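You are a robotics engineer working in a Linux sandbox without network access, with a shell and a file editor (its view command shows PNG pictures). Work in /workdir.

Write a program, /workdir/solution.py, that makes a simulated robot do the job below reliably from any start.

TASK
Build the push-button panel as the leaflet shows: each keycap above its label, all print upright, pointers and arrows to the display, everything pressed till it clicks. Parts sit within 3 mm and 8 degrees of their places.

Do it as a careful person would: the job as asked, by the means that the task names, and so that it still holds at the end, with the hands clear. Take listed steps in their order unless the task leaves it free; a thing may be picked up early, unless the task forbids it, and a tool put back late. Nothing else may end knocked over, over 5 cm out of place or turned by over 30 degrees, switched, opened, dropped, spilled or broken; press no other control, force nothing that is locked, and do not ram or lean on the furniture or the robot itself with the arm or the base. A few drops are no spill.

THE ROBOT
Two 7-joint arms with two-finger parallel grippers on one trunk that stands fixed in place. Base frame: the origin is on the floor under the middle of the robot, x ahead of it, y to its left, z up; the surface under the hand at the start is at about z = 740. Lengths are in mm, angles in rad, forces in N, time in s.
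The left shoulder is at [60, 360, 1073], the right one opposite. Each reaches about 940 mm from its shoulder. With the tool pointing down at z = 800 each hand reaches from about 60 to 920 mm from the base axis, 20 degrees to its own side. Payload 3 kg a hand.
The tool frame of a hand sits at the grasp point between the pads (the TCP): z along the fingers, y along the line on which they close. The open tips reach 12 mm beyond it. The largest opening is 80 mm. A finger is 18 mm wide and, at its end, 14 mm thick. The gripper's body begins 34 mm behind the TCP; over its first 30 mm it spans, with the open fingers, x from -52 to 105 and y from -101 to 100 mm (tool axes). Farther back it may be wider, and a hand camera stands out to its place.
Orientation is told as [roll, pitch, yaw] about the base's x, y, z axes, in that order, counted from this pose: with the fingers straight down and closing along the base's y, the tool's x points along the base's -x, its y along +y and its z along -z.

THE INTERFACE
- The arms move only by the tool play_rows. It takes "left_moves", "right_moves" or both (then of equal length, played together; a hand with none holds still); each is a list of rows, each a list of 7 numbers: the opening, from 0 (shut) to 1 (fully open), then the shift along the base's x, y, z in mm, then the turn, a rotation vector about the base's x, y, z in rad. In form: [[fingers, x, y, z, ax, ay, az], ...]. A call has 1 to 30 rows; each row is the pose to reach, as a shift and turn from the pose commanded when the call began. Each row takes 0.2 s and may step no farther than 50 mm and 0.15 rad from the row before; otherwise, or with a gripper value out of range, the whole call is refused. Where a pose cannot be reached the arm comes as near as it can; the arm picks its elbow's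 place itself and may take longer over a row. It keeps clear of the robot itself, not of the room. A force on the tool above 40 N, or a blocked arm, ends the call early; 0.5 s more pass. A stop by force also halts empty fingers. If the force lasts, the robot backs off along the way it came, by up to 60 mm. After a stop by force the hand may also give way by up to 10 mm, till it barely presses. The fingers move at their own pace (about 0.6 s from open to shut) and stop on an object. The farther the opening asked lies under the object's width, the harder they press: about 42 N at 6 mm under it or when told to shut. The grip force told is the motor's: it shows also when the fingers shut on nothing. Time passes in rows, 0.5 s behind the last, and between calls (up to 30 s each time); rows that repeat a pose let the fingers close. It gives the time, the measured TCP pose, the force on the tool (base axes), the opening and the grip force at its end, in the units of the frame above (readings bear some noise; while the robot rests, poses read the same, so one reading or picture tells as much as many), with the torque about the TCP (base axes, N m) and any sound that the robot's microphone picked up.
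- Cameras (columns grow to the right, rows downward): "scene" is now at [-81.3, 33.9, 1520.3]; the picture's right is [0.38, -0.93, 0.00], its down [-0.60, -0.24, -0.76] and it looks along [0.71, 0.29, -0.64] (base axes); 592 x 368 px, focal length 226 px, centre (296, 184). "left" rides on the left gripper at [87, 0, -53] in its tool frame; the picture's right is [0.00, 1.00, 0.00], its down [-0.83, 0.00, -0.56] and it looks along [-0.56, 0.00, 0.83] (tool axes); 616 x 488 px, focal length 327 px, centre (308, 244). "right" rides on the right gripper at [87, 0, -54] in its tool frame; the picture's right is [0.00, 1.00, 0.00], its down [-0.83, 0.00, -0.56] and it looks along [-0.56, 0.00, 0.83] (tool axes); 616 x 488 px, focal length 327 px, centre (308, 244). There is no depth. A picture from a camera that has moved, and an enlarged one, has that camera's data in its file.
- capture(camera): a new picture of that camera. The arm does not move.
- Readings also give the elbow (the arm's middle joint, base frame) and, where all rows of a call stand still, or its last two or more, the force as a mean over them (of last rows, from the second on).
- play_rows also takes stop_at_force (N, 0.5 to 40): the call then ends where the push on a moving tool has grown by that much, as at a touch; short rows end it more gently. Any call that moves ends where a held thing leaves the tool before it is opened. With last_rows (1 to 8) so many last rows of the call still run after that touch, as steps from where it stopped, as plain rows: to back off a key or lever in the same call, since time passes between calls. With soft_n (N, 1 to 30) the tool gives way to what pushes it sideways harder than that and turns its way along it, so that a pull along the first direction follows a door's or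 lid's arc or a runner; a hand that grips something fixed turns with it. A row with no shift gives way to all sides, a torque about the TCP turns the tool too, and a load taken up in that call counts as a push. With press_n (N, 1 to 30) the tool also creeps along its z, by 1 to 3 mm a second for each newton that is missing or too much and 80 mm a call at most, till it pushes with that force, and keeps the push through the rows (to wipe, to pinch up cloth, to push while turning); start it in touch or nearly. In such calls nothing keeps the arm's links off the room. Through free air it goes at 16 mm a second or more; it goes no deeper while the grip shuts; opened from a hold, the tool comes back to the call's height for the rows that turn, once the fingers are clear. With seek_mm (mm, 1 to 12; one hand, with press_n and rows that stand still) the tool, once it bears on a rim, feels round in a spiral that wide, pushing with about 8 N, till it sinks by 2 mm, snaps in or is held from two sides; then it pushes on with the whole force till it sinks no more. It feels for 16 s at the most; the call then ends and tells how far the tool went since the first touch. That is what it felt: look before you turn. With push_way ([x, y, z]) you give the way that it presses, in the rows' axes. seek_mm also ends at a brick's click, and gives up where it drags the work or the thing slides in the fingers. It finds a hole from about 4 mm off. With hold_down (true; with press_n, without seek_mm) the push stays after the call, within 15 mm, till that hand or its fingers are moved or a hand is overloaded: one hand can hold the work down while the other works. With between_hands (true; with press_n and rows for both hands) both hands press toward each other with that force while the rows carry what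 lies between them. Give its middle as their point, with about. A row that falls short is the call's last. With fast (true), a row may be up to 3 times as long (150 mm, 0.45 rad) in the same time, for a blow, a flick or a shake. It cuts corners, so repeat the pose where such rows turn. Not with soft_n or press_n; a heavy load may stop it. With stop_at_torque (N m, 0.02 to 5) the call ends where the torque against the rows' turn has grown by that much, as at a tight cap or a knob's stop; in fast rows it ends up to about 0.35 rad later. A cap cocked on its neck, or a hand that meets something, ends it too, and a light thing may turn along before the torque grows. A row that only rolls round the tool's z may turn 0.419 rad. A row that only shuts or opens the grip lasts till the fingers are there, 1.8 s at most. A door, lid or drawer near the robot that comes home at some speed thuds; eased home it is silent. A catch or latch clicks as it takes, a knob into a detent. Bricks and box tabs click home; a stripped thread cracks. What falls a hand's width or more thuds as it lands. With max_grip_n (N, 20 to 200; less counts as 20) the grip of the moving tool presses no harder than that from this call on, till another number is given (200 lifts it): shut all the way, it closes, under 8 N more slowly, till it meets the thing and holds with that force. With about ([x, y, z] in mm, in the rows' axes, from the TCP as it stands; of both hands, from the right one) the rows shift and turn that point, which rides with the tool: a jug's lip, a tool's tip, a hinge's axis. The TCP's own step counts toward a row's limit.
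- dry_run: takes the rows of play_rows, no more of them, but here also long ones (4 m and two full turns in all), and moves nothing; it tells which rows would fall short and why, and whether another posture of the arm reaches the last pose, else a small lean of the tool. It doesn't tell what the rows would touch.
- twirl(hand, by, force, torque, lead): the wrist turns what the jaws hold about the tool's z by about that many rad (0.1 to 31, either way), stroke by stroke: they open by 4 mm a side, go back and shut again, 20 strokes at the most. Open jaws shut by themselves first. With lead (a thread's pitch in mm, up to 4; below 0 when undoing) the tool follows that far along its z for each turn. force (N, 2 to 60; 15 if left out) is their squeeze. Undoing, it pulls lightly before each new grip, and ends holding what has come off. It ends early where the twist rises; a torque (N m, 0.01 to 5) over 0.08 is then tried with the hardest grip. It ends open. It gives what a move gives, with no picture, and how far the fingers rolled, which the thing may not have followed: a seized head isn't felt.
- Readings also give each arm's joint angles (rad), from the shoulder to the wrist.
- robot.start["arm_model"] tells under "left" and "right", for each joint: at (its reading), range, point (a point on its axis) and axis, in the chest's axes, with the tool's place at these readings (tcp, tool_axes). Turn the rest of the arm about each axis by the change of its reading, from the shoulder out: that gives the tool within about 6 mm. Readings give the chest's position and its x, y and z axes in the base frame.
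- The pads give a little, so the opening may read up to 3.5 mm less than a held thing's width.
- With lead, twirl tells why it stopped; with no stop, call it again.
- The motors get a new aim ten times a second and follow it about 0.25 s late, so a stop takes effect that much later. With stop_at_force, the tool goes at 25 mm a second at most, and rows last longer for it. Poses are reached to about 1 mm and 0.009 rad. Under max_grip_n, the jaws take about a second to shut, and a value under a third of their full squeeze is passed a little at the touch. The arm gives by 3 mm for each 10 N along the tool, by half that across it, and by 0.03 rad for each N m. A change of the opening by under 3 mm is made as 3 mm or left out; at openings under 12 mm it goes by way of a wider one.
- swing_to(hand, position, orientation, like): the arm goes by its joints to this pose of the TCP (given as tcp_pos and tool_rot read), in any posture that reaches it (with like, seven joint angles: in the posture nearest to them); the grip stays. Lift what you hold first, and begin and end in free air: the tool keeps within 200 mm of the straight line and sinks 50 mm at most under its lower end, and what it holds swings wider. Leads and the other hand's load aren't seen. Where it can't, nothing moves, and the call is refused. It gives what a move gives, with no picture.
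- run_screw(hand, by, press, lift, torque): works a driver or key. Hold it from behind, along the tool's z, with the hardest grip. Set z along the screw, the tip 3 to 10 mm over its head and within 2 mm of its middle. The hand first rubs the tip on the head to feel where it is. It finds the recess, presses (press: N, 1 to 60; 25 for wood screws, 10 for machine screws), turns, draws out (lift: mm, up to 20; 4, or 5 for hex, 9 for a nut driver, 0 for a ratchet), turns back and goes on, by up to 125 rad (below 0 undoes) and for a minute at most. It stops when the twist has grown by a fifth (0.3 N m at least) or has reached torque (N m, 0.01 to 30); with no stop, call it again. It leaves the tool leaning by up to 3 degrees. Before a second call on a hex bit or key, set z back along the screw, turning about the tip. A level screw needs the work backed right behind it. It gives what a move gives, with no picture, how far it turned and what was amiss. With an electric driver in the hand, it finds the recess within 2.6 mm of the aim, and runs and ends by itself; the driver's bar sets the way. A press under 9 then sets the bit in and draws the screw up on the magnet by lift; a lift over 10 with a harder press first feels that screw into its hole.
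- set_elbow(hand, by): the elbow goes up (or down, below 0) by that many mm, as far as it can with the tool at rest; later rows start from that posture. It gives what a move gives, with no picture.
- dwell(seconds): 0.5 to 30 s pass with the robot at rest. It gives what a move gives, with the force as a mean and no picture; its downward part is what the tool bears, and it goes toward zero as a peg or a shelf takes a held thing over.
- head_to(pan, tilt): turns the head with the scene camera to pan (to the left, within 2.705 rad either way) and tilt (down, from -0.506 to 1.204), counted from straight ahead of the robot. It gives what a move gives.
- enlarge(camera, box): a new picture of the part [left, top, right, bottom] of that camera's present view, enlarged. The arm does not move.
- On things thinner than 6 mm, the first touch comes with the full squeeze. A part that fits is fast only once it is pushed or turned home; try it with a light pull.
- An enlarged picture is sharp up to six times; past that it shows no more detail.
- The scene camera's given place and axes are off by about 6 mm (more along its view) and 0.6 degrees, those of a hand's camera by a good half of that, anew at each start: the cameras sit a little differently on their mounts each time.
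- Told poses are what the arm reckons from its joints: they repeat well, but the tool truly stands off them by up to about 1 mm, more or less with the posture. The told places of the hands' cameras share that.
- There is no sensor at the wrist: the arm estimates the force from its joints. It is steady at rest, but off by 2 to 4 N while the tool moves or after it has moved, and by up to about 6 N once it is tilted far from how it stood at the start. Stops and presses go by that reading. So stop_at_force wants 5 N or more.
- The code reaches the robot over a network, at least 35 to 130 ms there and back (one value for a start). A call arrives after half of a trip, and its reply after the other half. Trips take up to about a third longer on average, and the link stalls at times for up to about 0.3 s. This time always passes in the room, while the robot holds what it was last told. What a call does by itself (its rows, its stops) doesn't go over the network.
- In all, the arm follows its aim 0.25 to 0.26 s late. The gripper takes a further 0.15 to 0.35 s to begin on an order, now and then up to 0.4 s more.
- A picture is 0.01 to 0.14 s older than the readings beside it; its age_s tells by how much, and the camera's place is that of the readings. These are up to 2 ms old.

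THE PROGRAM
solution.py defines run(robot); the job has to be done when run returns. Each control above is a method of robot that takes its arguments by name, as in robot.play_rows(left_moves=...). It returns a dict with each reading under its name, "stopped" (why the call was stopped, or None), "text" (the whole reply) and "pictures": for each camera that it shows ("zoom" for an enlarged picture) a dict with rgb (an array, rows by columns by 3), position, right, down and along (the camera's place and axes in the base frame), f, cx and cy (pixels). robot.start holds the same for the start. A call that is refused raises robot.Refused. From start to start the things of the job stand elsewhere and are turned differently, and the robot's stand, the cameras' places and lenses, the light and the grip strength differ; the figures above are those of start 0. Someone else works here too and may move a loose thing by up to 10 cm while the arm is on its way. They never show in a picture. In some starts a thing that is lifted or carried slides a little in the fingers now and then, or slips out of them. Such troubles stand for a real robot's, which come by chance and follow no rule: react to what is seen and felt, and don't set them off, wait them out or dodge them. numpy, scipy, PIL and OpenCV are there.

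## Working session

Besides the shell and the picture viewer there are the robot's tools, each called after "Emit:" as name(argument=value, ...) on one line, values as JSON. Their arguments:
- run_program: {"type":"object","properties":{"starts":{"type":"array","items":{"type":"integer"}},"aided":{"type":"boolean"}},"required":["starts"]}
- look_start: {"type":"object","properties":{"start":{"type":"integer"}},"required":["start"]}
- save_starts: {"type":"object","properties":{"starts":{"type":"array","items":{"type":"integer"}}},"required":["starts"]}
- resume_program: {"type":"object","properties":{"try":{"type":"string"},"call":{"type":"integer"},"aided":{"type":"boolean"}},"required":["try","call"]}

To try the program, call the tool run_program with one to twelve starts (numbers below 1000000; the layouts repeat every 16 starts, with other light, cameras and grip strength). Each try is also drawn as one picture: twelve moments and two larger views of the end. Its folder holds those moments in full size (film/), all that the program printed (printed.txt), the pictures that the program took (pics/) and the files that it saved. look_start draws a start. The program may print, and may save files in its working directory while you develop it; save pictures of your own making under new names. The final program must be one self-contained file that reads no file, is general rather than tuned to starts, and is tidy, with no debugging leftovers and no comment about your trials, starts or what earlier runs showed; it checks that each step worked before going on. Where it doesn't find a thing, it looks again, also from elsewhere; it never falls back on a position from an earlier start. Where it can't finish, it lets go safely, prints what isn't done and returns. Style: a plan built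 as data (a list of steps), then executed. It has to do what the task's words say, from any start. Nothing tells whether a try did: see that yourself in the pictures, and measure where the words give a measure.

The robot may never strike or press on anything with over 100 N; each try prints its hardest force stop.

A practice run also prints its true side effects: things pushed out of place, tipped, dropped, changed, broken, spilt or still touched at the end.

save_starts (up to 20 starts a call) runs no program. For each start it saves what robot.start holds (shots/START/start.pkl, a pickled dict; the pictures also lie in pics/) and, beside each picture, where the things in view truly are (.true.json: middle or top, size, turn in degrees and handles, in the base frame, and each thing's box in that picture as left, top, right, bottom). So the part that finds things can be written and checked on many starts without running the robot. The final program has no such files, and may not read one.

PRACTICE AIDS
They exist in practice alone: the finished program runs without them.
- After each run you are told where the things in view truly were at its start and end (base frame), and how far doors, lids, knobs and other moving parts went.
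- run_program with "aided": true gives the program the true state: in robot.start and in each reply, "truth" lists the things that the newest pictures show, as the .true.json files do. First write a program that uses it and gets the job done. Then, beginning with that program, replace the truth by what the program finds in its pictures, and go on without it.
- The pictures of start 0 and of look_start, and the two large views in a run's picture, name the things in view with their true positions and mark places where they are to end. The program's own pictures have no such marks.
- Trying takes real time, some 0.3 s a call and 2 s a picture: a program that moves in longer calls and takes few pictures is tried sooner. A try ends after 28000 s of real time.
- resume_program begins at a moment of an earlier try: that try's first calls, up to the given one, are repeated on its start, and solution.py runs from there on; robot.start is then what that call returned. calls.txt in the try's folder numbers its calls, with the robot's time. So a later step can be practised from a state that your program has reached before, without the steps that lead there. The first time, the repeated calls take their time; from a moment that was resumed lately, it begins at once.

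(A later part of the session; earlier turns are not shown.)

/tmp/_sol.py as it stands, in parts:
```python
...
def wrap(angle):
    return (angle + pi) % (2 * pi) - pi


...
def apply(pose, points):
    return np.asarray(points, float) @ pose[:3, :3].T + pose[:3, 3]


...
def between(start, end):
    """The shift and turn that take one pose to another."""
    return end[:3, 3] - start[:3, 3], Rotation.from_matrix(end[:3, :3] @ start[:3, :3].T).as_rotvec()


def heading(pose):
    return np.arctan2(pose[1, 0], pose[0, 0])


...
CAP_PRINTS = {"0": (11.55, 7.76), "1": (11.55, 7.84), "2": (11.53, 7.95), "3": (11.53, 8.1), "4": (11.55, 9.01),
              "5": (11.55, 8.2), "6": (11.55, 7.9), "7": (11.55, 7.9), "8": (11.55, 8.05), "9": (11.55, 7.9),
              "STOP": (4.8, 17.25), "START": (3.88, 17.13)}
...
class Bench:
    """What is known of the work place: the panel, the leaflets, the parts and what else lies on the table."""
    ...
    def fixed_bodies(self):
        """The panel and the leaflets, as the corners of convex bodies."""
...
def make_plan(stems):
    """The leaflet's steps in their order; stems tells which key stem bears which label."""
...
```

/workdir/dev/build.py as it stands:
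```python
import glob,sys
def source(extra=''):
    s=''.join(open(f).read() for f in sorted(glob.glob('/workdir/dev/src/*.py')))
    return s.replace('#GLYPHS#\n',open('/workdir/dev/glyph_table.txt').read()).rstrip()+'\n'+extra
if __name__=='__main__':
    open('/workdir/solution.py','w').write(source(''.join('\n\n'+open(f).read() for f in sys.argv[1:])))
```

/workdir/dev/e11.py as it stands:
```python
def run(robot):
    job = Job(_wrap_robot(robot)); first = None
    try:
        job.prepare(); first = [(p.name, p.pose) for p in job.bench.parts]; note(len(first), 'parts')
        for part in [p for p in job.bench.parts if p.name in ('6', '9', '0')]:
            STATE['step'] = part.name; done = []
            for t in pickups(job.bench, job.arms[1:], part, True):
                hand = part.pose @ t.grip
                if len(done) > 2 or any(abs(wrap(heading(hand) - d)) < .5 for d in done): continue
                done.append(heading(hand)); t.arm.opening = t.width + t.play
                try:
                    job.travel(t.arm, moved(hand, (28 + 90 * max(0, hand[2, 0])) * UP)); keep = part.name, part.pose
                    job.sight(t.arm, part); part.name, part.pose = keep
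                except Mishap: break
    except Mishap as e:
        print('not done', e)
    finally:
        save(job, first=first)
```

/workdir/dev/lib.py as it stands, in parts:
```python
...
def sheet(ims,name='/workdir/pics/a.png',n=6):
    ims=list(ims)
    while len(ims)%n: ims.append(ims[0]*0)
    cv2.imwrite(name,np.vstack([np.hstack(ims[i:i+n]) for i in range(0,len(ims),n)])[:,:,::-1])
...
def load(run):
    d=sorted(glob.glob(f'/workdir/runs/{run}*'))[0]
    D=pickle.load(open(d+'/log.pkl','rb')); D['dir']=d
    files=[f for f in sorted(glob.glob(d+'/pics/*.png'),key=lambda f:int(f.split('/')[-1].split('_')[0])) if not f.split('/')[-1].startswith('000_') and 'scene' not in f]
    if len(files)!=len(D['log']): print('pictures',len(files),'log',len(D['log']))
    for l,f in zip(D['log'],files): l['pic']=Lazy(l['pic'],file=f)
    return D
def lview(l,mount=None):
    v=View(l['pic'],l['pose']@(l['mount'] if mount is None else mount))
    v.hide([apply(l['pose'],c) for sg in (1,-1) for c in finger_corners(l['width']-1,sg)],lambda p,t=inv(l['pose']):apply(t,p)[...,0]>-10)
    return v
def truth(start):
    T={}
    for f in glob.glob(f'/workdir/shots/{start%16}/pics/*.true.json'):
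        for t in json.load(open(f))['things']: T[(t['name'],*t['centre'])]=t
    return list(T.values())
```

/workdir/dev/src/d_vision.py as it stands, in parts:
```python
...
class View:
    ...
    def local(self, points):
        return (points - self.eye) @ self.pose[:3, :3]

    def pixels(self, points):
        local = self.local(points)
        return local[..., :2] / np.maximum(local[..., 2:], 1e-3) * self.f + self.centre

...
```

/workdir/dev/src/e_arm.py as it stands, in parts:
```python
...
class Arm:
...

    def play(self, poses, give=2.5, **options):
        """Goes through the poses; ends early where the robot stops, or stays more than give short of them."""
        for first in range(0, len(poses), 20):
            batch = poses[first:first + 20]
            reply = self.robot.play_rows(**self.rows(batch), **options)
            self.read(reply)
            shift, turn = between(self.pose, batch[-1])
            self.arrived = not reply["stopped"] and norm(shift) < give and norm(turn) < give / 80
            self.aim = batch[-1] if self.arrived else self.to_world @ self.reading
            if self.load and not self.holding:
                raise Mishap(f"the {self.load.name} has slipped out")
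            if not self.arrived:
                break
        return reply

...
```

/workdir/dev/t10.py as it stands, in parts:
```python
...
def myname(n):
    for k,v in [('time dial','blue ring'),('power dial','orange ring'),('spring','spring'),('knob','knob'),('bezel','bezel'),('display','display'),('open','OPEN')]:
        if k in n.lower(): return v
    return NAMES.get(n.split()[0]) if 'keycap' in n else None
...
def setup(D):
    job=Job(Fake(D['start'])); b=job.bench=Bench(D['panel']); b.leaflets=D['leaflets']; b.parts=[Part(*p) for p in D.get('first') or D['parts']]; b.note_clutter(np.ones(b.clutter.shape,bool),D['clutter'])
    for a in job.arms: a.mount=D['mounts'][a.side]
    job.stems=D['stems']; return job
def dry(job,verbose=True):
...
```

Emit:
run_program(starts=[0,4,7,8,9,10,11,12,13,14,15])

```text
start 0: the program ran to its end; ended at 92 s after 115 calls; force stops 0; side effects: none; picture: runs/017_start0/film.png
truly, at the start (base frame, mm): time dial ring middle [509.0, 228.0, 744.0], turned -154.0 degrees; power dial ring middle [404.0, 365.0, 744.0], turned -127.0 degrees; button spring middle [795.0, 181.0, 746.0], turned -156.0 degrees; seven keycap middle [675.0, -131.0, 746.0], turned 104.0 degrees; start keycap middle [709.0, -204.0, 746.0], turned -88.0 degrees; two keycap middle [548.0, -185.0, 746.0], turned 66.0 degrees; four keycap middle [772.0, -140.0, 746.0], turned 125.0 degrees; nine keycap middle [581.0, -252.0, 746.0], turned 178.0 degrees; zero keycap middle [469.0, -38.0, 746.0], turned -134.0 degrees; stop keycap middle [788.0, 132.0, 746.0], turned -174.0 degrees; one keycap middle [732.0, -92.0, 746.0], turned 145.0 degrees; six keycap middle [511.0, 7.0, 746.0], turned -81.0 degrees; three keycap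 middle [456.0, 45.0, 746.0], turned 7.0 degrees; eight keycap middle [553.0, -70.0, 746.0], turned -98.0 degrees; five keycap middle [627.0, -154.0, 746.0], turned 13.0 degrees; pointer knob middle [672.0, 319.0, 749.0], turned -5.0 degrees
truly, at the end (base frame, mm): time dial ring middle [509.0, 228.0, 744.0], turned -154.0 degrees; power dial ring middle [404.0, 365.0, 744.0], turned -127.0 degrees; button spring middle [795.0, 181.0, 746.0], turned -156.0 degrees; seven keycap middle [675.0, -131.0, 746.0], turned 104.0 degrees; start keycap middle [709.0, -204.0, 746.0], turned -88.0 degrees; two keycap middle [548.0, -185.0, 746.0], turned 66.0 degrees; four keycap middle [772.0, -140.0, 746.0], turned 125.0 degrees; nine keycap middle [581.0, -252.0, 746.0], turned 178.0 degrees; zero keycap middle [469.0, -38.0, 746.0], turned -134.0 degrees; stop keycap middle [788.0, 132.0, 746.0], turned -174.0 degrees; one keycap middle [732.0, -92.0, 746.0], turned 145.0 degrees; six keycap middle [511.0, 7.0, 746.0], turned -81.0 degrees; three keycap middle [456.0, 45.0, 746.0], turned 7.0 degrees; eight keycap middle [553.0, -70.0, 746.0], turned -98.0 degrees; five keycap middle [627.0, -154.0, 746.0], turned 13.0 degrees; pointer knob middle [672.0, 319.0, 749.0], turned -5.0 degrees
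not done the arm fell short

start 4: the program ran to its end; ended at 152 s after 191 calls; force stops 0; side effects: none; picture: runs/017_start4/film.png
truly, at the start (base frame, mm): time dial ring middle [880.0, 339.0, 744.0], turned -156.0 degrees; power dial ring middle [519.0, 192.0, 744.0], turned -66.0 degrees; button spring middle [753.0, 185.0, 746.0], turned 35.0 degrees; seven keycap middle [554.0, -275.0, 746.0], turned 33.0 degrees; start keycap middle [440.0, 29.0, 746.0], turned 78.0 degrees; two keycap middle [649.0, -385.0, 746.0], turned -148.0 degrees; four keycap middle [705.0, -221.0, 746.0], turned -115.0 degrees; nine keycap middle [392.0, -345.0, 746.0], turned -78.0 degrees; zero keycap middle [873.0, -272.0, 746.0], turned 52.0 degrees; stop keycap middle [502.0, -1.0, 746.0], turned 44.0 degrees; one keycap middle [597.0, -176.0, 746.0], turned 175.0 degrees; six keycap middle [779.0, -192.0, 746.0], turned -67.0 degrees; three keycap middle [750.0, -288.0, 746.0], turned -13.0 degrees; eight keycap middle [639.0, -257.0, 746.0], turned -120.0 degrees; five keycap middle [588.0, -322.0, 746.0], turned 89.0 degrees; pointer knob middle [783.0, -20.0, 749.0], turned -75.0 degrees
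truly, at the end (base frame, mm): time dial ring middle [880.0, 339.0, 744.0], turned -156.0 degrees; power dial ring middle [519.0, 192.0, 744.0], turned -66.0 degrees; button spring middle [753.0, 185.0, 746.0], turned 35.0 degrees; seven keycap middle [554.0, -275.0, 746.0], turned 33.0 degrees; start keycap middle [440.0, 29.0, 746.0], turned 78.0 degrees; four keycap middle [705.0, -221.0, 746.0], turned -115.0 degrees; nine keycap middle [392.0, -345.0, 746.0], turned -78.0 degrees; stop keycap middle [502.0, -1.0, 746.0], turned 44.0 degrees; one keycap middle [597.0, -176.0, 746.0], turned 175.0 degrees; three keycap middle [750.0, -288.0, 746.0], turned -13.0 degrees; eight keycap middle [639.0, -257.0, 746.0], turned -120.0 degrees; five keycap middle [588.0, -322.0, 746.0], turned 89.0 degrees; pointer knob middle [783.0, -20.0, 749.0], turned -75.0 degrees; pointer knob middle [441.0, 263.0, 749.0], turned -172.0 degrees; clock display middle [445.0, 117.0, 745.0], turned -36.0 degrees; display bezel middle [771.0, 417.0, 746.0], turned 65.0 degrees

start 7: the program ran to its end; ended at 189 s after 203 calls; force stops 0; side effects: none; picture: runs/017_start7/film.png
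truly, at the start (base frame, mm): time dial ring middle [476.0, 93.0, 744.0], turned -24.0 degrees; power dial ring middle [670.0, 266.0, 744.0], turned 110.0 degrees; seven keycap middle [455.0, -252.0, 746.0], turned 169.0 degrees; start keycap middle [530.0, -72.0, 746.0], turned 113.0 degrees; two keycap middle [608.0, -243.0, 746.0], turned -144.0 degrees; four keycap middle [672.0, -210.0, 746.0], turned 128.0 degrees; nine keycap middle [837.0, -369.0, 746.0], turned 177.0 degrees; zero keycap middle [438.0, -165.0, 746.0], turned 8.0 degrees; stop keycap middle [778.0, -333.0, 746.0], turned 130.0 degrees; one keycap middle [627.0, -169.0, 746.0], turned -149.0 degrees; six keycap middle [699.0, -356.0, 746.0], turned 154.0 degrees; three keycap middle [681.0, -288.0, 746.0], turned -73.0 degrees; eight keycap middle [556.0, -380.0, 746.0], turned -6.0 degrees; five keycap middle [755.0, -290.0, 746.0], turned -164.0 degrees; pointer knob middle [740.0, 193.0, 749.0], turned -116.0 degrees; pointer knob middle [555.0, 270.0, 749.0], turned 7.0 degrees
truly, at the end (base frame, mm): time dial ring middle [476.0, 93.0, 744.0], turned -24.0 degrees; power dial ring middle [670.0, 266.0, 744.0], turned 110.0 degrees; button spring middle [400.0, 163.0, 746.0], turned -133.0 degrees; seven keycap middle [455.0, -252.0, 746.0], turned 169.0 degrees; start keycap middle [530.0, -72.0, 746.0], turned 113.0 degrees; two keycap middle [608.0, -243.0, 746.0], turned -144.0 degrees; four keycap middle [672.0, -210.0, 746.0], turned 128.0 degrees; nine keycap middle [837.0, -369.0, 746.0], turned 177.0 degrees; zero keycap middle [438.0, -165.0, 746.0], turned 8.0 degrees; stop keycap middle [778.0, -333.0, 746.0], turned 130.0 degrees; one keycap middle [627.0, -169.0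, 746.0], turned -149.0 degrees; six keycap middle [699.0, -356.0, 746.0], turned 154.0 degrees; three keycap middle [681.0, -288.0, 746.0], turned -73.0 degrees; eight keycap middle [556.0, -380.0, 746.0], turned -6.0 degrees; five keycap middle [755.0, -290.0, 746.0], turned -164.0 degrees; pointer knob middle [740.0, 193.0, 749.0], turned -116.0 degrees

start 8: the program ran to its end; ended at 156 s after 184 calls; force stops 0; side effects: none; picture: runs/017_start8/film.png
truly, at the start (base frame, mm): time dial ring middle [427.0, -74.0, 744.0], turned 173.0 degrees; power dial ring middle [648.0, 173.0, 744.0], turned 25.0 degrees; seven keycap middle [492.0, -27.0, 746.0], turned -49.0 degrees; start keycap middle [743.0, -334.0, 746.0], turned 48.0 degrees; two keycap middle [510.0, -192.0, 746.0], turned -144.0 degrees; four keycap middle [577.0, -336.0, 746.0], turned -11.0 degrees; nine keycap middle [547.0, 47.0, 746.0], turned 22.0 degrees; zero keycap middle [529.0, -308.0, 746.0], turned 72.0 degrees; stop keycap middle [783.0, -272.0, 746.0], turned -26.0 degrees; one keycap middle [729.0, -425.0, 746.0], turned 58.0 degrees; six keycap middle [711.0, -264.0, 746.0], turned -66.0 degrees; three keycap middle [773.0, -215.0, 746.0], turned 82.0 degrees; eight keycap middle [509.0, -237.0, 746.0], turned -103.0 degrees; five keycap middle [782.0, -160.0, 746.0], turned -143.0 degrees; pointer knob middle [639.0, 291.0, 749.0], turned 7.0 degrees; pointer knob middle [530.0, 257.0, 749.0], turned -58.0 degrees
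truly, at the end (base frame, mm): time dial ring middle [427.0, -74.0, 744.0], turned 173.0 degrees; power dial ring middle [648.0, 173.0, 744.0], turned 25.0 degrees; button spring middle [501.0, 355.0, 746.0], turned -12.0 degrees; seven keycap middle [492.0, -27.0, 746.0], turned -49.0 degrees; start keycap middle [743.0, -334.0, 746.0], turned 48.0 degrees; two keycap middle [510.0, -192.0, 746.0], turned -144.0 degrees; four keycap middle [577.0, -336.0, 746.0], turned -11.0 degrees; nine keycap middle [547.0, 47.0, 746.0], turned 22.0 degrees; zero keycap middle [529.0, -308.0, 746.0], turned 72.0 degrees; six keycap middle [711.0, -264.0, 746.0], turned -66.0 degrees; eight keycap middle [509.0, -237.0, 746.0], turned -103.0 degrees; five keycap middle [782.0, -160.0, 746.0], turned -143.0 degrees; pointer knob middle [639.0, 291.0, 749.0], turned 7.0 degrees; pointer knob middle [530.0, 257.0, 749.0], turned -58.0 degrees; clock display middle [495.0, 145.0, 745.0], turned 55.0 degrees; display bezel middle [737.0, 256.0, 746.0], turned 91.0 degrees

start 9: the program ran to its end; ended at 122 s after 142 calls; force stops 0; side effects: none; picture: runs/017_start9/film.png
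truly, at the start (base frame, mm): time dial ring middle [564.0, 125.0, 744.0], turned 75.0 degrees; power dial ring middle [890.0, 193.0, 744.0], turned 82.0 degrees; button spring middle [741.0, 230.0, 746.0], turned -144.0 degrees; seven keycap middle [588.0, -227.0, 746.0], turned 178.0 degrees; start keycap middle [771.0, -414.0, 746.0], turned -12.0 degrees; two keycap middle [474.0, -249.0, 746.0], turned 18.0 degrees; four keycap middle [657.0, -467.0, 746.0], turned 100.0 degrees; nine keycap middle [841.0, -83.0, 746.0], turned 21.0 degrees; zero keycap middle [489.0, -122.0, 746.0], turned -150.0 degrees; stop keycap middle [675.0, -358.0, 746.0], turned -98.0 degrees; one keycap middle [578.0, -134.0, 746.0], turned -123.0 degrees; six keycap middle [443.0, -191.0, 746.0], turned 104.0 degrees; three keycap middle [543.0, -379.0, 746.0], turned -122.0 degrees; eight keycap middle [544.0, -218.0, 746.0], turned -161.0 degrees; five keycap middle [846.0, -411.0, 746.0], turned 180.0 degrees; pointer knob middle [571.0, 18.0, 749.0], turned -111.0 degrees
truly, at the end (base frame, mm): time dial ring middle [564.0, 125.0, 744.0], turned 75.0 degrees; power dial ring middle [890.0, 193.0, 744.0], turned 82.0 degrees; seven keycap middle [588.0, -227.0, 746.0], turned 178.0 degrees; start keycap middle [771.0, -414.0, 746.0], turned -12.0 degrees; two keycap middle [474.0, -249.0, 746.0], turned 18.0 degrees; four keycap middle [657.0, -467.0, 746.0], turned 100.0 degrees; nine keycap middle [841.0, -83.0, 746.0], turned 21.0 degrees; zero keycap middle [489.0, -122.0, 746.0], turned -150.0 degrees; stop keycap middle [675.0, -358.0, 746.0], turned -98.0 degrees; one keycap middle [578.0, -134.0, 746.0], turned -123.0 degrees; six keycap middle [443.0, -191.0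, 746.0], turned 104.0 degrees; three keycap middle [543.0, -379.0, 746.0], turned -122.0 degrees; eight keycap middle [544.0, -218.0, 746.0], turned -161.0 degrees; five keycap middle [846.0, -411.0, 746.0], turned 180.0 degrees; pointer knob middle [571.0, 18.0, 749.0], turned -111.0 degrees; pointer knob middle [789.0, 159.0, 749.0], turned 96.0 degrees
not done the arm fell short

start 10: the program ran to its end; ended at 46 s after 57 calls; force stops 0; side effects: none; picture: runs/017_start10/film.png
truly, at the start (base frame, mm): time dial ring middle [527.0, 65.0, 744.0], turned 53.0 degrees; power dial ring middle [684.0, 196.0, 744.0], turned -92.0 degrees; button spring middle [745.0, 186.0, 746.0], turned -113.0 degrees; seven keycap middle [636.0, -275.0, 746.0], turned -145.0 degrees; start keycap middle [840.0, -332.0, 746.0], turned -86.0 degrees; two keycap middle [569.0, -325.0, 746.0], turned 121.0 degrees; four keycap middle [765.0, -358.0, 746.0], turned 139.0 degrees; nine keycap middle [494.0, -165.0, 746.0], turned 152.0 degrees; zero keycap middle [653.0, -229.0, 746.0], turned 119.0 degrees; stop keycap middle [829.0, -38.0, 746.0], turned 62.0 degrees; one keycap middle [547.0, -185.0, 746.0], turned 49.0 degrees; six keycap middle [541.0, -85.0, 746.0], turned 60.0 degrees; three keycap middle [774.0, -237.0, 746.0], turned -13.0 degrees; eight keycap middle [577.0, -387.0, 746.0], turned -173.0 degrees; five keycap middle [718.0, -325.0, 746.0], turned 70.0 degrees; pointer knob middle [564.0, 260.0, 749.0], turned -40.0 degrees
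truly, at the end (base frame, mm): time dial ring middle [527.0, 65.0, 744.0], turned 53.0 degrees; power dial ring middle [684.0, 196.0, 744.0], turned -92.0 degrees; button spring middle [745.0, 186.0, 746.0], turned -113.0 degrees; seven keycap middle [636.0, -275.0, 746.0], turned -145.0 degrees; start keycap middle [840.0, -332.0, 746.0], turned -86.0 degrees; two keycap middle [569.0, -325.0, 746.0], turned 121.0 degrees; four keycap middle [765.0, -358.0, 746.0], turned 139.0 degrees; nine keycap middle [494.0, -165.0, 746.0], turned 152.0 degrees; zero keycap middle [653.0, -229.0, 746.0], turned 119.0 degrees; stop keycap middle [829.0, -38.0, 746.0], turned 62.0 degrees; one keycap middle [547.0, -185.0, 746.0], turned 49.0 degrees; six keycap middle [541.0, -85.0, 746.0], turned 60.0 degrees; eight keycap middle [577.0, -387.0, 746.0], turned -173.0 degrees; five keycap middle [718.0, -325.0, 746.0], turned 70.0 degrees; pointer knob middle [564.0, 260.0, 749.0], turned -40.0 degrees; pointer knob middle [634.0, 262.0, 749.0], turned 31.0 degrees
not done the arm fell short

start 11: the program ran to its end; ended at 162 s after 171 calls; force stops 0; side effects: none; picture: runs/017_start11/film.png
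truly, at the start (base frame, mm): time dial ring middle [586.0, 169.0, 744.0], turned -81.0 degrees; power dial ring middle [451.0, 247.0, 744.0], turned -139.0 degrees; button spring middle [564.0, 222.0, 746.0], turned 91.0 degrees; seven keycap middle [424.0, -118.0, 746.0], turned 177.0 degrees; start keycap middle [787.0, -265.0, 746.0], turned -130.0 degrees; two keycap middle [879.0, -299.0, 746.0], turned -44.0 degrees; four keycap middle [741.0, -401.0, 746.0], turned -76.0 degrees; nine keycap middle [553.0, -237.0, 746.0], turned 59.0 degrees; zero keycap middle [798.0, -464.0, 746.0], turned -36.0 degrees; stop keycap middle [442.0, -316.0, 746.0], turned 131.0 degrees; one keycap middle [589.0, -375.0, 746.0], turned -158.0 degrees; six keycap middle [541.0, -426.0, 746.0], turned 88.0 degrees; three keycap middle [666.0, -404.0, 746.0], turned 47.0 degrees; eight keycap middle [741.0, -270.0, 746.0], turned -21.0 degrees; five keycap middle [782.0, -172.0, 746.0], turned -26.0 degrees; pointer knob middle [508.0, 74.0, 749.0], turned 98.0 degrees
truly, at the end (base frame, mm): time dial ring middle [586.0, 169.0, 744.0], turned -81.0 degrees; power dial ring middle [451.0, 247.0, 744.0], turned -139.0 degrees; button spring middle [564.0, 222.0, 746.0], turned 91.0 degrees; seven keycap middle [424.0, -118.0, 746.0], turned 177.0 degrees; four keycap middle [741.0, -401.0, 746.0], turned -76.0 degrees; nine keycap middle [553.0, -237.0, 746.0], turned 59.0 degrees; stop keycap middle [442.0, -316.0, 746.0], turned 131.0 degrees; one keycap middle [589.0, -375.0, 746.0], turned -158.0 degrees; six keycap middle [541.0, -426.0, 746.0], turned 88.0 degrees; eight keycap middle [741.0, -270.0, 746.0], turned -21.0 degrees; pointer knob middle [508.0, 74.0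, 749.0], turned 98.0 degrees; pointer knob middle [453.0, -41.0, 749.0], turned -14.0 degrees; clock display middle [709.0, 407.0, 745.0], turned -81.0 degrees; display bezel middle [724.0, 246.0, 746.0], turned 95.0 degrees; door button middle [893.0, 349.0, 748.0], turned -144.0 degrees; cam lever middle [607.0, -497.0, 744.0], turned -78.0 degrees

start 12: the program ran to its end; ended at 90 s after 107 calls; force stops 0; side effects: none; picture: runs/017_start12/film.png
truly, at the start (base frame, mm): time dial ring middle [436.0, -10.0, 744.0], turned -111.0 degrees; power dial ring middle [678.0, 317.0, 744.0], turned -130.0 degrees; button spring middle [523.0, 209.0, 746.0], turned 17.0 degrees; seven keycap middle [478.0, -156.0, 746.0], turned -1.0 degrees; start keycap middle [519.0, -253.0, 746.0], turned -125.0 degrees; two keycap middle [624.0, -301.0, 746.0], turned 121.0 degrees; four keycap middle [784.0, -164.0, 746.0], turned 164.0 degrees; nine keycap middle [533.0, -365.0, 746.0], turned -3.0 degrees; zero keycap middle [642.0, -206.0, 746.0], turned 165.0 degrees; stop keycap middle [532.0, -49.0, 746.0], turned 148.0 degrees; one keycap middle [773.0, -369.0, 746.0], turned -53.0 degrees; six keycap middle [859.0, -278.0, 746.0], turned -10.0 degrees; three keycap middle [643.0, -378.0, 746.0], turned -93.0 degrees; eight keycap middle [590.0, -242.0, 746.0], turned 53.0 degrees; five keycap middle [684.0, -388.0, 746.0], turned 165.0 degrees; pointer knob middle [430.0, 281.0, 749.0], turned -75.0 degrees
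truly, at the end (base frame, mm): time dial ring middle [436.0, -10.0, 744.0], turned -111.0 degrees; power dial ring middle [678.0, 317.0, 744.0], turned -130.0 degrees; button spring middle [523.0, 209.0, 746.0], turned 17.0 degrees; seven keycap middle [478.0, -156.0, 746.0], turned -1.0 degrees; start keycap middle [519.0, -253.0, 746.0], turned -125.0 degrees; two keycap middle [624.0, -301.0, 746.0], turned 121.0 degrees; four keycap middle [784.0, -164.0, 746.0], turned 164.0 degrees; nine keycap middle [533.0, -365.0, 746.0], turned -3.0 degrees; zero keycap middle [642.0, -206.0, 746.0], turned 165.0 degrees; stop keycap middle [532.0, -49.0, 746.0], turned 148.0 degrees; one keycap middle [773.0, -369.0, 746.0], turned -53.0 degrees; six keycap middle [859.0, -278.0, 746.0], turned -10.0 degrees; eight keycap middle [590.0, -242.0, 746.0], turned 53.0 degrees; pointer knob middle [430.0, 281.0, 749.0], turned -75.0 degrees; pointer knob middle [637.0, 422.0, 749.0], turned 130.0 degrees; clock display middle [785.0, 367.0, 745.0], turned 139.0 degrees
not done the arm fell short

start 13: the program ran to its end; ended at 133 s after 162 calls; force stops 0; side effects: none; picture: runs/017_start13/film.png
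truly, at the start (base frame, mm): time dial ring middle [704.0, 299.0, 744.0], turned -91.0 degrees; power dial ring middle [459.0, 21.0, 744.0], turned 38.0 degrees; button spring middle [640.0, 310.0, 746.0], turned -104.0 degrees; seven keycap middle [400.0, -231.0, 746.0], turned -42.0 degrees; start keycap middle [665.0, -382.0, 746.0], turned -106.0 degrees; two keycap middle [580.0, -278.0, 746.0], turned -56.0 degrees; four keycap middle [674.0, -308.0, 746.0], turned 55.0 degrees; nine keycap middle [853.0, -346.0, 746.0], turned -158.0 degrees; zero keycap middle [754.0, -307.0, 746.0], turned -52.0 degrees; stop keycap middle [460.0, -176.0, 746.0], turned 174.0 degrees; one keycap middle [762.0, -358.0, 746.0], turned -162.0 degrees; six keycap middle [504.0, -141.0, 746.0], turned 163.0 degrees; three keycap middle [625.0, -265.0, 746.0], turned 23.0 degrees; eight keycap middle [576.0, -423.0, 746.0], turned 116.0 degrees; five keycap middle [505.0, -381.0, 746.0], turned -99.0 degrees; pointer knob middle [440.0, 303.0, 749.0], turned 160.0 degrees
truly, at the end (base frame, mm): time dial ring middle [704.0, 299.0, 744.0], turned -91.0 degrees; power dial ring middle [459.0, 21.0, 744.0], turned 38.0 degrees; button spring middle [640.0, 310.0, 746.0], turned -104.0 degrees; seven keycap middle [400.0, -231.0, 746.0], turned -42.0 degrees; two keycap middle [580.0, -278.0, 746.0], turned -56.0 degrees; four keycap middle [674.0, -308.0, 746.0], turned 55.0 degrees; nine keycap middle [853.0, -346.0, 746.0], turned -158.0 degrees; zero keycap middle [754.0, -307.0, 746.0], turned -52.0 degrees; stop keycap middle [460.0, -176.0, 746.0], turned 174.0 degrees; one keycap middle [762.0, -358.0, 746.0], turned -162.0 degrees; six keycap middle [504.0,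 -141.0, 746.0], turned 163.0 degrees; three keycap middle [625.0, -265.0, 746.0], turned 23.0 degrees; five keycap middle [505.0, -381.0, 746.0], turned -99.0 degrees; pointer knob middle [440.0, 303.0, 749.0], turned 160.0 degrees; pointer knob middle [748.0, 370.0, 749.0], turned 157.0 degrees; clock display middle [895.0, 245.0, 745.0], turned -21.0 degrees

start 14: the program ran to its end; ended at 103 s after 124 calls; force stops 0; side effects: none; picture: runs/017_start14/film.png
truly, at the start (base frame, mm): time dial ring middle [506.0, 148.0, 744.0], turned -96.0 degrees; power dial ring middle [680.0, 295.0, 744.0], turned 115.0 degrees; seven keycap middle [720.0, -88.0, 746.0], turned -59.0 degrees; start keycap middle [594.0, -89.0, 746.0], turned -149.0 degrees; two keycap middle [484.0, -137.0, 746.0], turned 105.0 degrees; four keycap middle [767.0, -280.0, 746.0], turned -12.0 degrees; nine keycap middle [584.0, -132.0, 746.0], turned -160.0 degrees; zero keycap middle [704.0, -228.0, 746.0], turned -40.0 degrees; stop keycap middle [643.0, -158.0, 746.0], turned 174.0 degrees; one keycap middle [533.0, 30.0, 746.0], turned -150.0 degrees; six keycap middle [826.0, -185.0, 746.0], turned -23.0 degrees; three keycap middle [586.0, -175.0, 746.0], turned -24.0 degrees; eight keycap middle [604.0, -229.0, 746.0], turned 143.0 degrees; five keycap middle [695.0, -145.0, 746.0], turned -111.0 degrees; pointer knob middle [451.0, 217.0, 749.0], turned -141.0 degrees; pointer knob middle [809.0, 385.0, 749.0], turned -152.0 degrees
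truly, at the end (base frame, mm): time dial ring middle [506.0, 148.0, 744.0], turned -96.0 degrees; power dial ring middle [680.0, 295.0, 744.0], turned 115.0 degrees; button spring middle [439.0, 284.0, 746.0], turned 101.0 degrees; seven keycap middle [720.0, -88.0, 746.0], turned -59.0 degrees; start keycap middle [594.0, -89.0, 746.0], turned -149.0 degrees; two keycap middle [484.0, -137.0, 746.0], turned 105.0 degrees; four keycap middle [767.0, -280.0, 746.0], turned -12.0 degrees; nine keycap middle [584.0, -132.0, 746.0], turned -160.0 degrees; zero keycap middle [704.0, -228.0, 746.0], turned -40.0 degrees; stop keycap middle [643.0, -158.0, 746.0], turned 174.0 degrees; one keycap middle [533.0, 30.0, 746.0], turned -150.0 degrees; six keycap middle [826.0, -185.0, 746.0], turned -23.0 degrees; three keycap middle [586.0, -175.0, 746.0], turned -24.0 degrees; eight keycap middle [604.0, -229.0, 746.0], turned 143.0 degrees; five keycap middle [695.0, -145.0, 746.0], turned -111.0 degrees; pointer knob middle [451.0, 217.0, 749.0], turned -141.0 degrees
not done the arm fell short

start 15: the program ran to its end; ended at 155 s after 155 calls; force stops 0; side effects: none; picture: runs/017_start15/film.png
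truly, at the start (base frame, mm): time dial ring middle [389.0, 270.0, 744.0], turned 50.0 degrees; power dial ring middle [487.0, 246.0, 744.0], turned 95.0 degrees; button spring middle [548.0, 192.0, 746.0], turned 31.0 degrees; seven keycap middle [482.0, 33.0, 746.0], turned -110.0 degrees; start keycap middle [721.0, -191.0, 746.0], turned -30.0 degrees; two keycap middle [674.0, -235.0, 746.0], turned -59.0 degrees; four keycap middle [509.0, 103.0, 746.0], turned 56.0 degrees; nine keycap middle [407.0, -14.0, 746.0], turned -55.0 degrees; zero keycap middle [775.0, -291.0, 746.0], turned -150.0 degrees; stop keycap middle [459.0, 184.0, 746.0], turned -31.0 degrees; one keycap middle [714.0, -85.0, 746.0], turned 95.0 degrees; six keycap middle [618.0, -132.0, 746.0], turned -74.0 degrees; three keycap middle [541.0, -15.0, 746.0], turned -165.0 degrees; eight keycap middle [767.0, -99.0, 746.0], turned 54.0 degrees; five keycap middle [485.0, -131.0, 746.0], turned 63.0 degrees; pointer knob middle [588.0, 348.0, 749.0], turned 81.0 degrees
truly, at the end (base frame, mm): time dial ring middle [389.0, 270.0, 744.0], turned 50.0 degrees; power dial ring middle [487.0, 246.0, 744.0], turned 95.0 degrees; button spring middle [548.0, 192.0, 746.0], turned 31.0 degrees; seven keycap middle [482.0, 33.0, 746.0], turned -110.0 degrees; start keycap middle [721.0, -191.0, 746.0], turned -30.0 degrees; two keycap middle [674.0, -235.0, 746.0], turned -59.0 degrees; four keycap middle [509.0, 103.0, 746.0], turned 56.0 degrees; nine keycap middle [401.0, -107.0, 746.0], turned -56.0 degrees; stop keycap middle [459.0, 184.0, 746.0], turned -31.0 degrees; one keycap middle [714.0, -85.0, 746.0], turned 95.0 degrees; six keycap middle [618.0, -132.0, 746.0], turned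 -74.0 degrees; three keycap middle [541.0, -15.0, 746.0], turned -165.0 degrees; eight keycap middle [767.0, -99.0, 746.0], turned 54.0 degrees; five keycap middle [485.0, -131.0, 746.0], turned 63.0 degrees; pointer knob middle [588.0, 348.0, 749.0], turned 81.0 degrees; pointer knob middle [666.0, 371.0, 749.0], turned -175.0 degrees
```

```bash
cd /workdir/dev; python - <<'E'
from lib import *
for s in (0,9,10,12,14,4,7,8,11,13,15):
    D=load(f'017_start{s}' if s!=1 else 'x')
    for i,m in enumerate(D['moves']):
        sh,tu=between(m['goal'],m['pose'])
        if norm(sh)>2.5 or norm(tu)>2.5/80 or m['stopped']:
            print(s,i,len(D['moves']),m['side'],m['goal'][:3,3].round(),np.degrees(Rotation.from_matrix(m['goal'][:3,:3]).as_euler('xyz')).round(),sh,tu*1000,m['text'][:150],m['stopped'])
E
```

```text
0 22 23 right [692.  12. 986.] [0. 0. 0.] [ 2.14 -1.68 -0.14] [ 2.01  1.99 -5.58]  None
9 23 24 right [ 746. -464.  985.] [0. 0. 0.] [ 0.27 -2.75 -0.23] [5.   2.   1.18]  None
10 11 12 left [459. 328. 992.] [0. 0. 0.] [-1.8   0.19 -1.85] [-4.01 -4.99 -3.01]  None
12 21 23 right [650.  30. 833.] [ 0. 29. 89.] [-0.09  2.99 -1.29] [ 1.09  4.37 -2.39]  None
12 22 23 right [688. -84. 987.] [0. 0. 0.] [ 0.57  2.08 -1.31] [-3.    0.01 -5.02]  None
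14 21 23 right [610.  95. 826.] [ 0. 29. 89.] [-2.28  0.69 -0.99] [-1.    0.02  2.  ]  None
14 22 23 right [694.  14. 982.] [0. 0. 0.] [-1.57  1.99 -1.05] [5.   3.   0.07]  None
7 16 35 right [656. -34. 836.] [  0.   0. -69.] [ 2.17 -1.94 -1.31] [-1.86 -0.72 -2.  ]  None
13 16 32 right [655. -80. 841.] [  0.   0. -69.] [-2.15 -1.22  0.53] [-0.72  1.86 -2.  ]  None
```

```bash
cd /workdir/dev; sed -i 's/def play(self, poses, give=2.5/def play(self, poses, give=6.0/' src/e_arm.py; cd ..; python dev/build.py dev/hook.py dev/e11.py
```

```text
(no output)
```

Emit:
run_program(starts=[0,9,10,12,14])

```text
start 0: the program ran to its end; ended at 164 s after 164 calls; force stops 0; side effects: none; picture: runs/018_start0/film.png
truly, at the start (base frame, mm): time dial ring middle [509.0, 228.0, 744.0], turned -154.0 degrees; power dial ring middle [404.0, 365.0, 744.0], turned -127.0 degrees; button spring middle [795.0, 181.0, 746.0], turned -156.0 degrees; seven keycap middle [675.0, -131.0, 746.0], turned 104.0 degrees; start keycap middle [709.0, -204.0, 746.0], turned -88.0 degrees; two keycap middle [548.0, -185.0, 746.0], turned 66.0 degrees; four keycap middle [772.0, -140.0, 746.0], turned 125.0 degrees; nine keycap middle [581.0, -252.0, 746.0], turned 178.0 degrees; zero keycap middle [469.0, -38.0, 746.0], turned -134.0 degrees; stop keycap middle [788.0, 132.0, 746.0], turned -174.0 degrees; one keycap middle [732.0, -92.0, 746.0], turned 145.0 degrees; six keycap middle [511.0, 7.0, 746.0], turned -81.0 degrees; three keycap middle [456.0, 45.0, 746.0], turned 7.0 degrees; eight keycap middle [553.0, -70.0, 746.0], turned -98.0 degrees; five keycap middle [627.0, -154.0, 746.0], turned 13.0 degrees; pointer knob middle [672.0, 319.0, 749.0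], turned -5.0 degrees
truly, at the end (base frame, mm): time dial ring middle [509.0, 228.0, 744.0], turned -154.0 degrees; power dial ring middle [404.0, 365.0, 744.0], turned -127.0 degrees; button spring middle [795.0, 181.0, 746.0], turned -156.0 degrees; seven keycap middle [675.0, -131.0, 746.0], turned 104.0 degrees; start keycap middle [709.0, -204.0, 746.0], turned -88.0 degrees; two keycap middle [548.0, -185.0, 746.0], turned 66.0 degrees; four keycap middle [772.0, -140.0, 746.0], turned 125.0 degrees; nine keycap middle [581.0, -252.0, 746.0], turned 178.0 degrees; zero keycap middle [469.0, -38.0, 746.0], turned -134.0 degrees; stop keycap middle [788.0, 132.0, 746.0], turned -174.0 degrees; one keycap middle [732.0, -92.0, 746.0], turned 145.0 degrees; six keycap middle [511.0, 7.0, 746.0], turned -81.0 degrees; three keycap middle [456.0, 45.0, 746.0], turned 7.0 degrees; eight keycap middle [553.0, -70.0, 746.0], turned -98.0 degrees; five keycap middle [627.0, -154.0, 746.0], turned 13.0 degrees; pointer knob middle [672.0, 319.0, 749.0], turned -5.0 degrees

start 9: the program ran to its end; ended at 170 s after 179 calls; force stops 0; side effects: none; picture: runs/018_start9/film.png
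truly, at the start (base frame, mm): time dial ring middle [564.0, 125.0, 744.0], turned 75.0 degrees; power dial ring middle [890.0, 193.0, 744.0], turned 82.0 degrees; button spring middle [741.0, 230.0, 746.0], turned -144.0 degrees; seven keycap middle [588.0, -227.0, 746.0], turned 178.0 degrees; start keycap middle [771.0, -414.0, 746.0], turned -12.0 degrees; two keycap middle [474.0, -249.0, 746.0], turned 18.0 degrees; four keycap middle [657.0, -467.0, 746.0], turned 100.0 degrees; nine keycap middle [841.0, -83.0, 746.0], turned 21.0 degrees; zero keycap middle [489.0, -122.0, 746.0], turned -150.0 degrees; stop keycap middle [675.0, -358.0, 746.0], turned -98.0 degrees; one keycap middle [578.0, -134.0, 746.0], turned -123.0 degrees; six keycap middle [443.0, -191.0, 746.0], turned 104.0 degrees; three keycap middle [543.0, -379.0, 746.0], turned -122.0 degrees; eight keycap middle [544.0, -218.0, 746.0], turned -161.0 degrees; five keycap middle [846.0, -411.0, 746.0], turned 180.0 degrees; pointer knob middle [571.0, 18.0, 749.0], turned -111.0 degrees
truly, at the end (base frame, mm): time dial ring middle [564.0, 125.0, 744.0], turned 75.0 degrees; power dial ring middle [890.0, 193.0, 744.0], turned 82.0 degrees; seven keycap middle [588.0, -227.0, 746.0], turned 178.0 degrees; start keycap middle [771.0, -414.0, 746.0], turned -12.0 degrees; two keycap middle [474.0, -249.0, 746.0], turned 18.0 degrees; nine keycap middle [841.0, -83.0, 746.0], turned 21.0 degrees; zero keycap middle [489.0, -122.0, 746.0], turned -150.0 degrees; stop keycap middle [675.0, -358.0, 746.0], turned -98.0 degrees; one keycap middle [578.0, -134.0, 746.0], turned -123.0 degrees; six keycap middle [443.0, -191.0, 746.0], turned 104.0 degrees; eight keycap middle [544.0, -218.0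, 746.0], turned -161.0 degrees; five keycap middle [846.0, -411.0, 746.0], turned 180.0 degrees; pointer knob middle [571.0, 18.0, 749.0], turned -111.0 degrees; pointer knob middle [789.0, 159.0, 749.0], turned 96.0 degrees; clock display middle [514.0, -50.0, 745.0], turned -111.0 degrees; display bezel middle [646.0, 283.0, 746.0], turned 101.0 degrees

start 10: the program ran to its end; ended at 162 s after 173 calls; force stops 0; side effects: none; picture: runs/018_start10/film.png
truly, at the start (base frame, mm): time dial ring middle [527.0, 65.0, 744.0], turned 53.0 degrees; power dial ring middle [684.0, 196.0, 744.0], turned -92.0 degrees; button spring middle [745.0, 186.0, 746.0], turned -113.0 degrees; seven keycap middle [636.0, -275.0, 746.0], turned -145.0 degrees; start keycap middle [840.0, -332.0, 746.0], turned -86.0 degrees; two keycap middle [569.0, -325.0, 746.0], turned 121.0 degrees; four keycap middle [765.0, -358.0, 746.0], turned 139.0 degrees; nine keycap middle [494.0, -165.0, 746.0], turned 152.0 degrees; zero keycap middle [653.0, -229.0, 746.0], turned 119.0 degrees; stop keycap middle [829.0, -38.0, 746.0], turned 62.0 degrees; one keycap middle [547.0, -185.0, 746.0], turned 49.0 degrees; six keycap middle [541.0, -85.0, 746.0], turned 60.0 degrees; three keycap middle [774.0, -237.0, 746.0], turned -13.0 degrees; eight keycap middle [577.0, -387.0, 746.0], turned -173.0 degrees; five keycap middle [718.0, -325.0, 746.0], turned 70.0 degrees; pointer knob middle [564.0, 260.0, 749.0], turned -40.0 degrees
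truly, at the end (base frame, mm): time dial ring middle [527.0, 65.0, 744.0], turned 53.0 degrees; power dial ring middle [684.0, 196.0, 744.0], turned -92.0 degrees; button spring middle [745.0, 186.0, 746.0], turned -113.0 degrees; seven keycap middle [636.0, -275.0, 746.0], turned -145.0 degrees; start keycap middle [840.0, -332.0, 746.0], turned -86.0 degrees; two keycap middle [569.0, -325.0, 746.0], turned 121.0 degrees; four keycap middle [765.0, -358.0, 746.0], turned 139.0 degrees; nine keycap middle [494.0, -165.0, 746.0], turned 152.0 degrees; zero keycap middle [653.0, -229.0, 746.0], turned 119.0 degrees; stop keycap middle [829.0, -38.0, 746.0], turned 62.0 degrees; one keycap middle [547.0, -185.0, 746.0], turned 49.0 degrees; six keycap middle [541.0, -85.0, 746.0], turned 60.0 degrees; three keycap middle [774.0, -237.0, 746.0], turned -13.0 degrees; eight keycap middle [577.0, -387.0, 746.0], turned -173.0 degrees; five keycap middle [718.0, -325.0, 746.0], turned 70.0 degrees; pointer knob middle [564.0, 260.0, 749.0], turned -40.0 degrees

start 12: the program ran to its end; ended at 144 s after 156 calls; force stops 0; side effects: none; picture: runs/018_start12/film.png
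truly, at the start (base frame, mm): time dial ring middle [436.0, -10.0, 744.0], turned -111.0 degrees; power dial ring middle [678.0, 317.0, 744.0], turned -130.0 degrees; button spring middle [523.0, 209.0, 746.0], turned 17.0 degrees; seven keycap middle [478.0, -156.0, 746.0], turned -1.0 degrees; start keycap middle [519.0, -253.0, 746.0], turned -125.0 degrees; two keycap middle [624.0, -301.0, 746.0], turned 121.0 degrees; four keycap middle [784.0, -164.0, 746.0], turned 164.0 degrees; nine keycap middle [533.0, -365.0, 746.0], turned -3.0 degrees; zero keycap middle [642.0, -206.0, 746.0], turned 165.0 degrees; stop keycap middle [532.0, -49.0, 746.0], turned 148.0 degrees; one keycap middle [773.0, -369.0, 746.0], turned -53.0 degrees; six keycap middle [859.0, -278.0, 746.0], turned -10.0 degrees; three keycap middle [643.0, -378.0, 746.0], turned -93.0 degrees; eight keycap middle [590.0, -242.0, 746.0], turned 53.0 degrees; five keycap middle [684.0, -388.0, 746.0], turned 165.0 degrees; pointer knob middle [430.0, 281.0, 749.0], turned -75.0 degrees
truly, at the end (base frame, mm): time dial ring middle [436.0, -10.0, 744.0], turned -111.0 degrees; power dial ring middle [678.0, 317.0, 744.0], turned -130.0 degrees; button spring middle [523.0, 209.0, 746.0], turned 17.0 degrees; seven keycap middle [478.0, -156.0, 746.0], turned -1.0 degrees; start keycap middle [519.0, -253.0, 746.0], turned -125.0 degrees; two keycap middle [624.0, -301.0, 746.0], turned 121.0 degrees; nine keycap middle [533.0, -365.0, 746.0], turned -3.0 degrees; zero keycap middle [642.0, -206.0, 746.0], turned 165.0 degrees; stop keycap middle [532.0, -49.0, 746.0], turned 148.0 degrees; one keycap middle [773.0, -369.0, 746.0], turned -53.0 degrees; three keycap middle [643.0,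 -378.0, 746.0], turned -93.0 degrees; eight keycap middle [590.0, -242.0, 746.0], turned 53.0 degrees; pointer knob middle [430.0, 281.0, 749.0], turned -75.0 degrees; pointer knob middle [637.0, 422.0, 749.0], turned 130.0 degrees; clock display middle [785.0, 367.0, 745.0], turned 139.0 degrees; display bezel middle [416.0, 147.0, 746.0], turned 46.0 degrees

start 14: the program ran to its end; ended at 178 s after 210 calls; force stops 0; side effects: none; picture: runs/018_start14/film.png
truly, at the start (base frame, mm): time dial ring middle [506.0, 148.0, 744.0], turned -96.0 degrees; power dial ring middle [680.0, 295.0, 744.0], turned 115.0 degrees; seven keycap middle [720.0, -88.0, 746.0], turned -59.0 degrees; start keycap middle [594.0, -89.0, 746.0], turned -149.0 degrees; two keycap middle [484.0, -137.0, 746.0], turned 105.0 degrees; four keycap middle [767.0, -280.0, 746.0], turned -12.0 degrees; nine keycap middle [584.0, -132.0, 746.0], turned -160.0 degrees; zero keycap middle [704.0, -228.0, 746.0], turned -40.0 degrees; stop keycap middle [643.0, -158.0, 746.0], turned 174.0 degrees; one keycap middle [533.0, 30.0, 746.0], turned -150.0 degrees; six keycap middle [826.0, -185.0, 746.0], turned -23.0 degrees; three keycap middle [586.0, -175.0, 746.0], turned -24.0 degrees; eight keycap middle [604.0, -229.0, 746.0], turned 143.0 degrees; five keycap middle [695.0, -145.0, 746.0], turned -111.0 degrees; pointer knob middle [451.0, 217.0, 749.0], turned -141.0 degrees; pointer knob middle [809.0, 385.0, 749.0], turned -152.0 degrees
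truly, at the end (base frame, mm): time dial ring middle [506.0, 148.0, 744.0], turned -96.0 degrees; power dial ring middle [680.0, 295.0, 744.0], turned 115.0 degrees; button spring middle [439.0, 284.0, 746.0], turned 101.0 degrees; seven keycap middle [720.0, -88.0, 746.0], turned -59.0 degrees; start keycap middle [594.0, -89.0, 746.0], turned -149.0 degrees; two keycap middle [484.0, -137.0, 746.0], turned 105.0 degrees; four keycap middle [767.0, -280.0, 746.0], turned -12.0 degrees; nine keycap middle [584.0, -132.0, 746.0], turned -160.0 degrees; zero keycap middle [704.0, -228.0, 746.0], turned -40.0 degrees; stop keycap middle [643.0, -158.0, 746.0], turned 174.0 degrees; one keycap middle [533.0, 30.0, 746.0], turned -150.0 degrees; six keycap middle [826.0, -185.0, 746.0], turned -23.0 degrees; three keycap middle [586.0, -175.0, 746.0], turned -24.0 degrees; eight keycap middle [604.0, -229.0, 746.0], turned 143.0 degrees; five keycap middle [695.0, -145.0, 746.0], turned -111.0 degrees; pointer knob middle [451.0, 217.0, 749.0], turned -141.0 degrees
```

```bash
cd /workdir/dev; cat > runs16.py <<'E'
RUNS={0:'018_start0',1:'013_start1',2:'016_start2',3:'016_start3',4:'017_start4',5:'016_start5',6:'016_start6',7:'017_start7',8:'017_start8',9:'018_start9',10:'018_start10',11:'017_start11',12:'018_start12',13:'017_start13',14:'018_start14',15:'017_start15'}
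E
sed -i "s#sorted(glob.glob(f'/workdir/runs/{run}\*'))\[0\]#sorted(glob.glob(f'/workdir/runs/{run}*'),key=len)[0]#" lib.py
cat > t24.py <<'E'
from t10 import *
from runs16 import RUNS
want=sorted([s.part for s in make_plan({k:(0,0) for k in CAP_PRINTS})])
for s in map(int,sys.argv[1:]):
    D=load(RUNS[s]); P=D['first']; names=[n for n,_ in P]; miss=list(want)
    for n in names:
        if n in miss: miss.remove(n)
    bad=[]
    for t in truth(s):
        n=myname(t['name'])
        if not n: continue
        m,p=min(P,key=lambda q:norm(q[1][:2,3]-t['centre'][:2])); d=norm(p[:2,3]-t['centre'][:2]); a=np.degrees(wrap(heading(p)-np.radians(t['yaw']+90)))
        if m!=n or d>4 or (abs(a)>4 and n!='spring'): bad.append((n,m,round(d),round(a)))
    print('##',s,len(P),'missing',miss,'bad',bad,'leaflets',[(v[:2,3]-D['panel'][:2,3]).round().tolist() for v in D['leaflets'].values()],flush=True)
    job=setup(D)
    try: dry(job,False)
    except Exception as e: print(repr(e))
E
export OMP_NUM_THREADS=1 OPENBLAS_NUM_THREADS=1; (python t24.py 0 1 2 3 4 5 6 7 > /tmp/o1 2>&1 & python t24.py 8 9 10 11 12 13 14 15 > /tmp/o2 2>&1; wait); cat /tmp/o1 /tmp/o2
```

```text
## 0 20 missing ['9'] bad [('9', '6', 2, 180)] leaflets [[163.0, 9.0], [157.0, -739.0]]
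## 1 20 missing ['9'] bad [('9', '6', 0, 180)] leaflets [[154.0, -13.0], [159.0, -736.0]]
8            [ 873. -279.] right [-17.  90.] 12 2.4 16.3 True 21 20 0.0
## 2 20 missing ['9'] bad [('9', '6', 1, 180)] leaflets [[125.0, -15.0], [160.0, -739.0]]
## 3 20 missing ['9'] bad [('9', '6', 2, -180)] leaflets [[161.0, 2.0], [160.0, -738.0]]
6            [ 892. -314.] right [ 26. 140.] 12 10 15.8 False 22 15 0.2
## 4 20 missing [] bad [] leaflets [[161.0, 2.0], [162.0, -738.0]]
## 5 20 missing ['9'] bad [('9', '6', 1, -180)] leaflets [[142.0, -14.0], [159.0, -738.0]]
spring NONE [885.07 339.47]
## 6 20 missing ['9'] bad [('9', '6', 3, 180)] leaflets [[156.0, 5.0], [164.0, -736.0]]
## 7 20 missing ['9'] bad [('9', '6', 2, 180)] leaflets [[139.0, -10.0], [164.0, -738.0]]
## 8 20 missing ['9'] bad [('9', '6', 1, -180)] leaflets [[154.0, 16.0], [159.0, -738.0]]
## 9 20 missing ['9'] bad [('9', '6', 0, -180)] leaflets [[162.0, 2.0], [161.0, -739.0]]
## 10 20 missing ['9'] bad [('9', '6', 1, -180)] leaflets [[161.0, 2.0], [157.0, -738.0]]
STOP         [828. -39.] right [17. 40.] 12 10 15.2 False 17 13 0.2
## 11 20 missing ['9'] bad [('9', '6', 0, 180)] leaflets [[154.0, 33.0], [158.0, -738.0]]
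## 12 20 missing ['9'] bad [('9', '6', 0, -180)] leaflets [[144.0, -31.0], [160.0, -738.0]]
## 13 20 missing ['9'] bad [('9', '6', 1, 180)] leaflets [[141.0, 13.0], [160.0, -738.0]]
display NONE [896.45 245.6 ]
## 14 20 missing ['9'] bad [('9', '6', 1, 180)] leaflets [[158.0, 7.0], [160.0, -738.0]]
## 15 20 missing [] bad [] leaflets [[161.0, -6.0], [163.0, -739.0]]
```

```bash
cd /workdir/dev; python - <<'E'
from lib import *
from runs16 import RUNS
ims=[]
for s,name in ((5,'spring'),(13,'display')):
    D=load(RUNS[s]); p=[q for n,q in D['first'] if n==name][0]; lf=D['leaflets'][145,0]; print(s,D['panel'][:3,3],lf[:3,3],heading(lf),apply(inv(lf),p[:3,3]),np.degrees(heading(p)))
    L=[l for l in D['log'] if l['tag']=='scan' and not l['args']][:2]
    for l in L:
        v=lview(l); im=l['pic']['rgb'].copy()
        b=Bench(D['panel']); b.leaflets={1:lf}
        W=b.fixed_bodies()[-1]
        for i,j in ((0,2),(1,3),(2,4),(3,5),(0,4),(1,5),(0,1)):
            X=np.linspace(W[i],W[j],40); X=X[v.local(X)[:,2]>10]
            for q in v.pixels(X): cv2.circle(im,tuple(int(a) for a in q),1,(255,0,255),-1)
        ims.append(im[::-1,::-1])
sheet(ims,n=2)
E
```

```text
5 [665.   105.46 760.48] [807.08  91.47 740.48] 0.0036764268456458177 [ 78.91 247.72  -0.  ] 35.662579461073534
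13 [665.89 -44.23 760.49] [806.72 -30.97 740.49] -0.061769635357812706 [ 72.48 281.58   0.  ] 69.16200653790811
```

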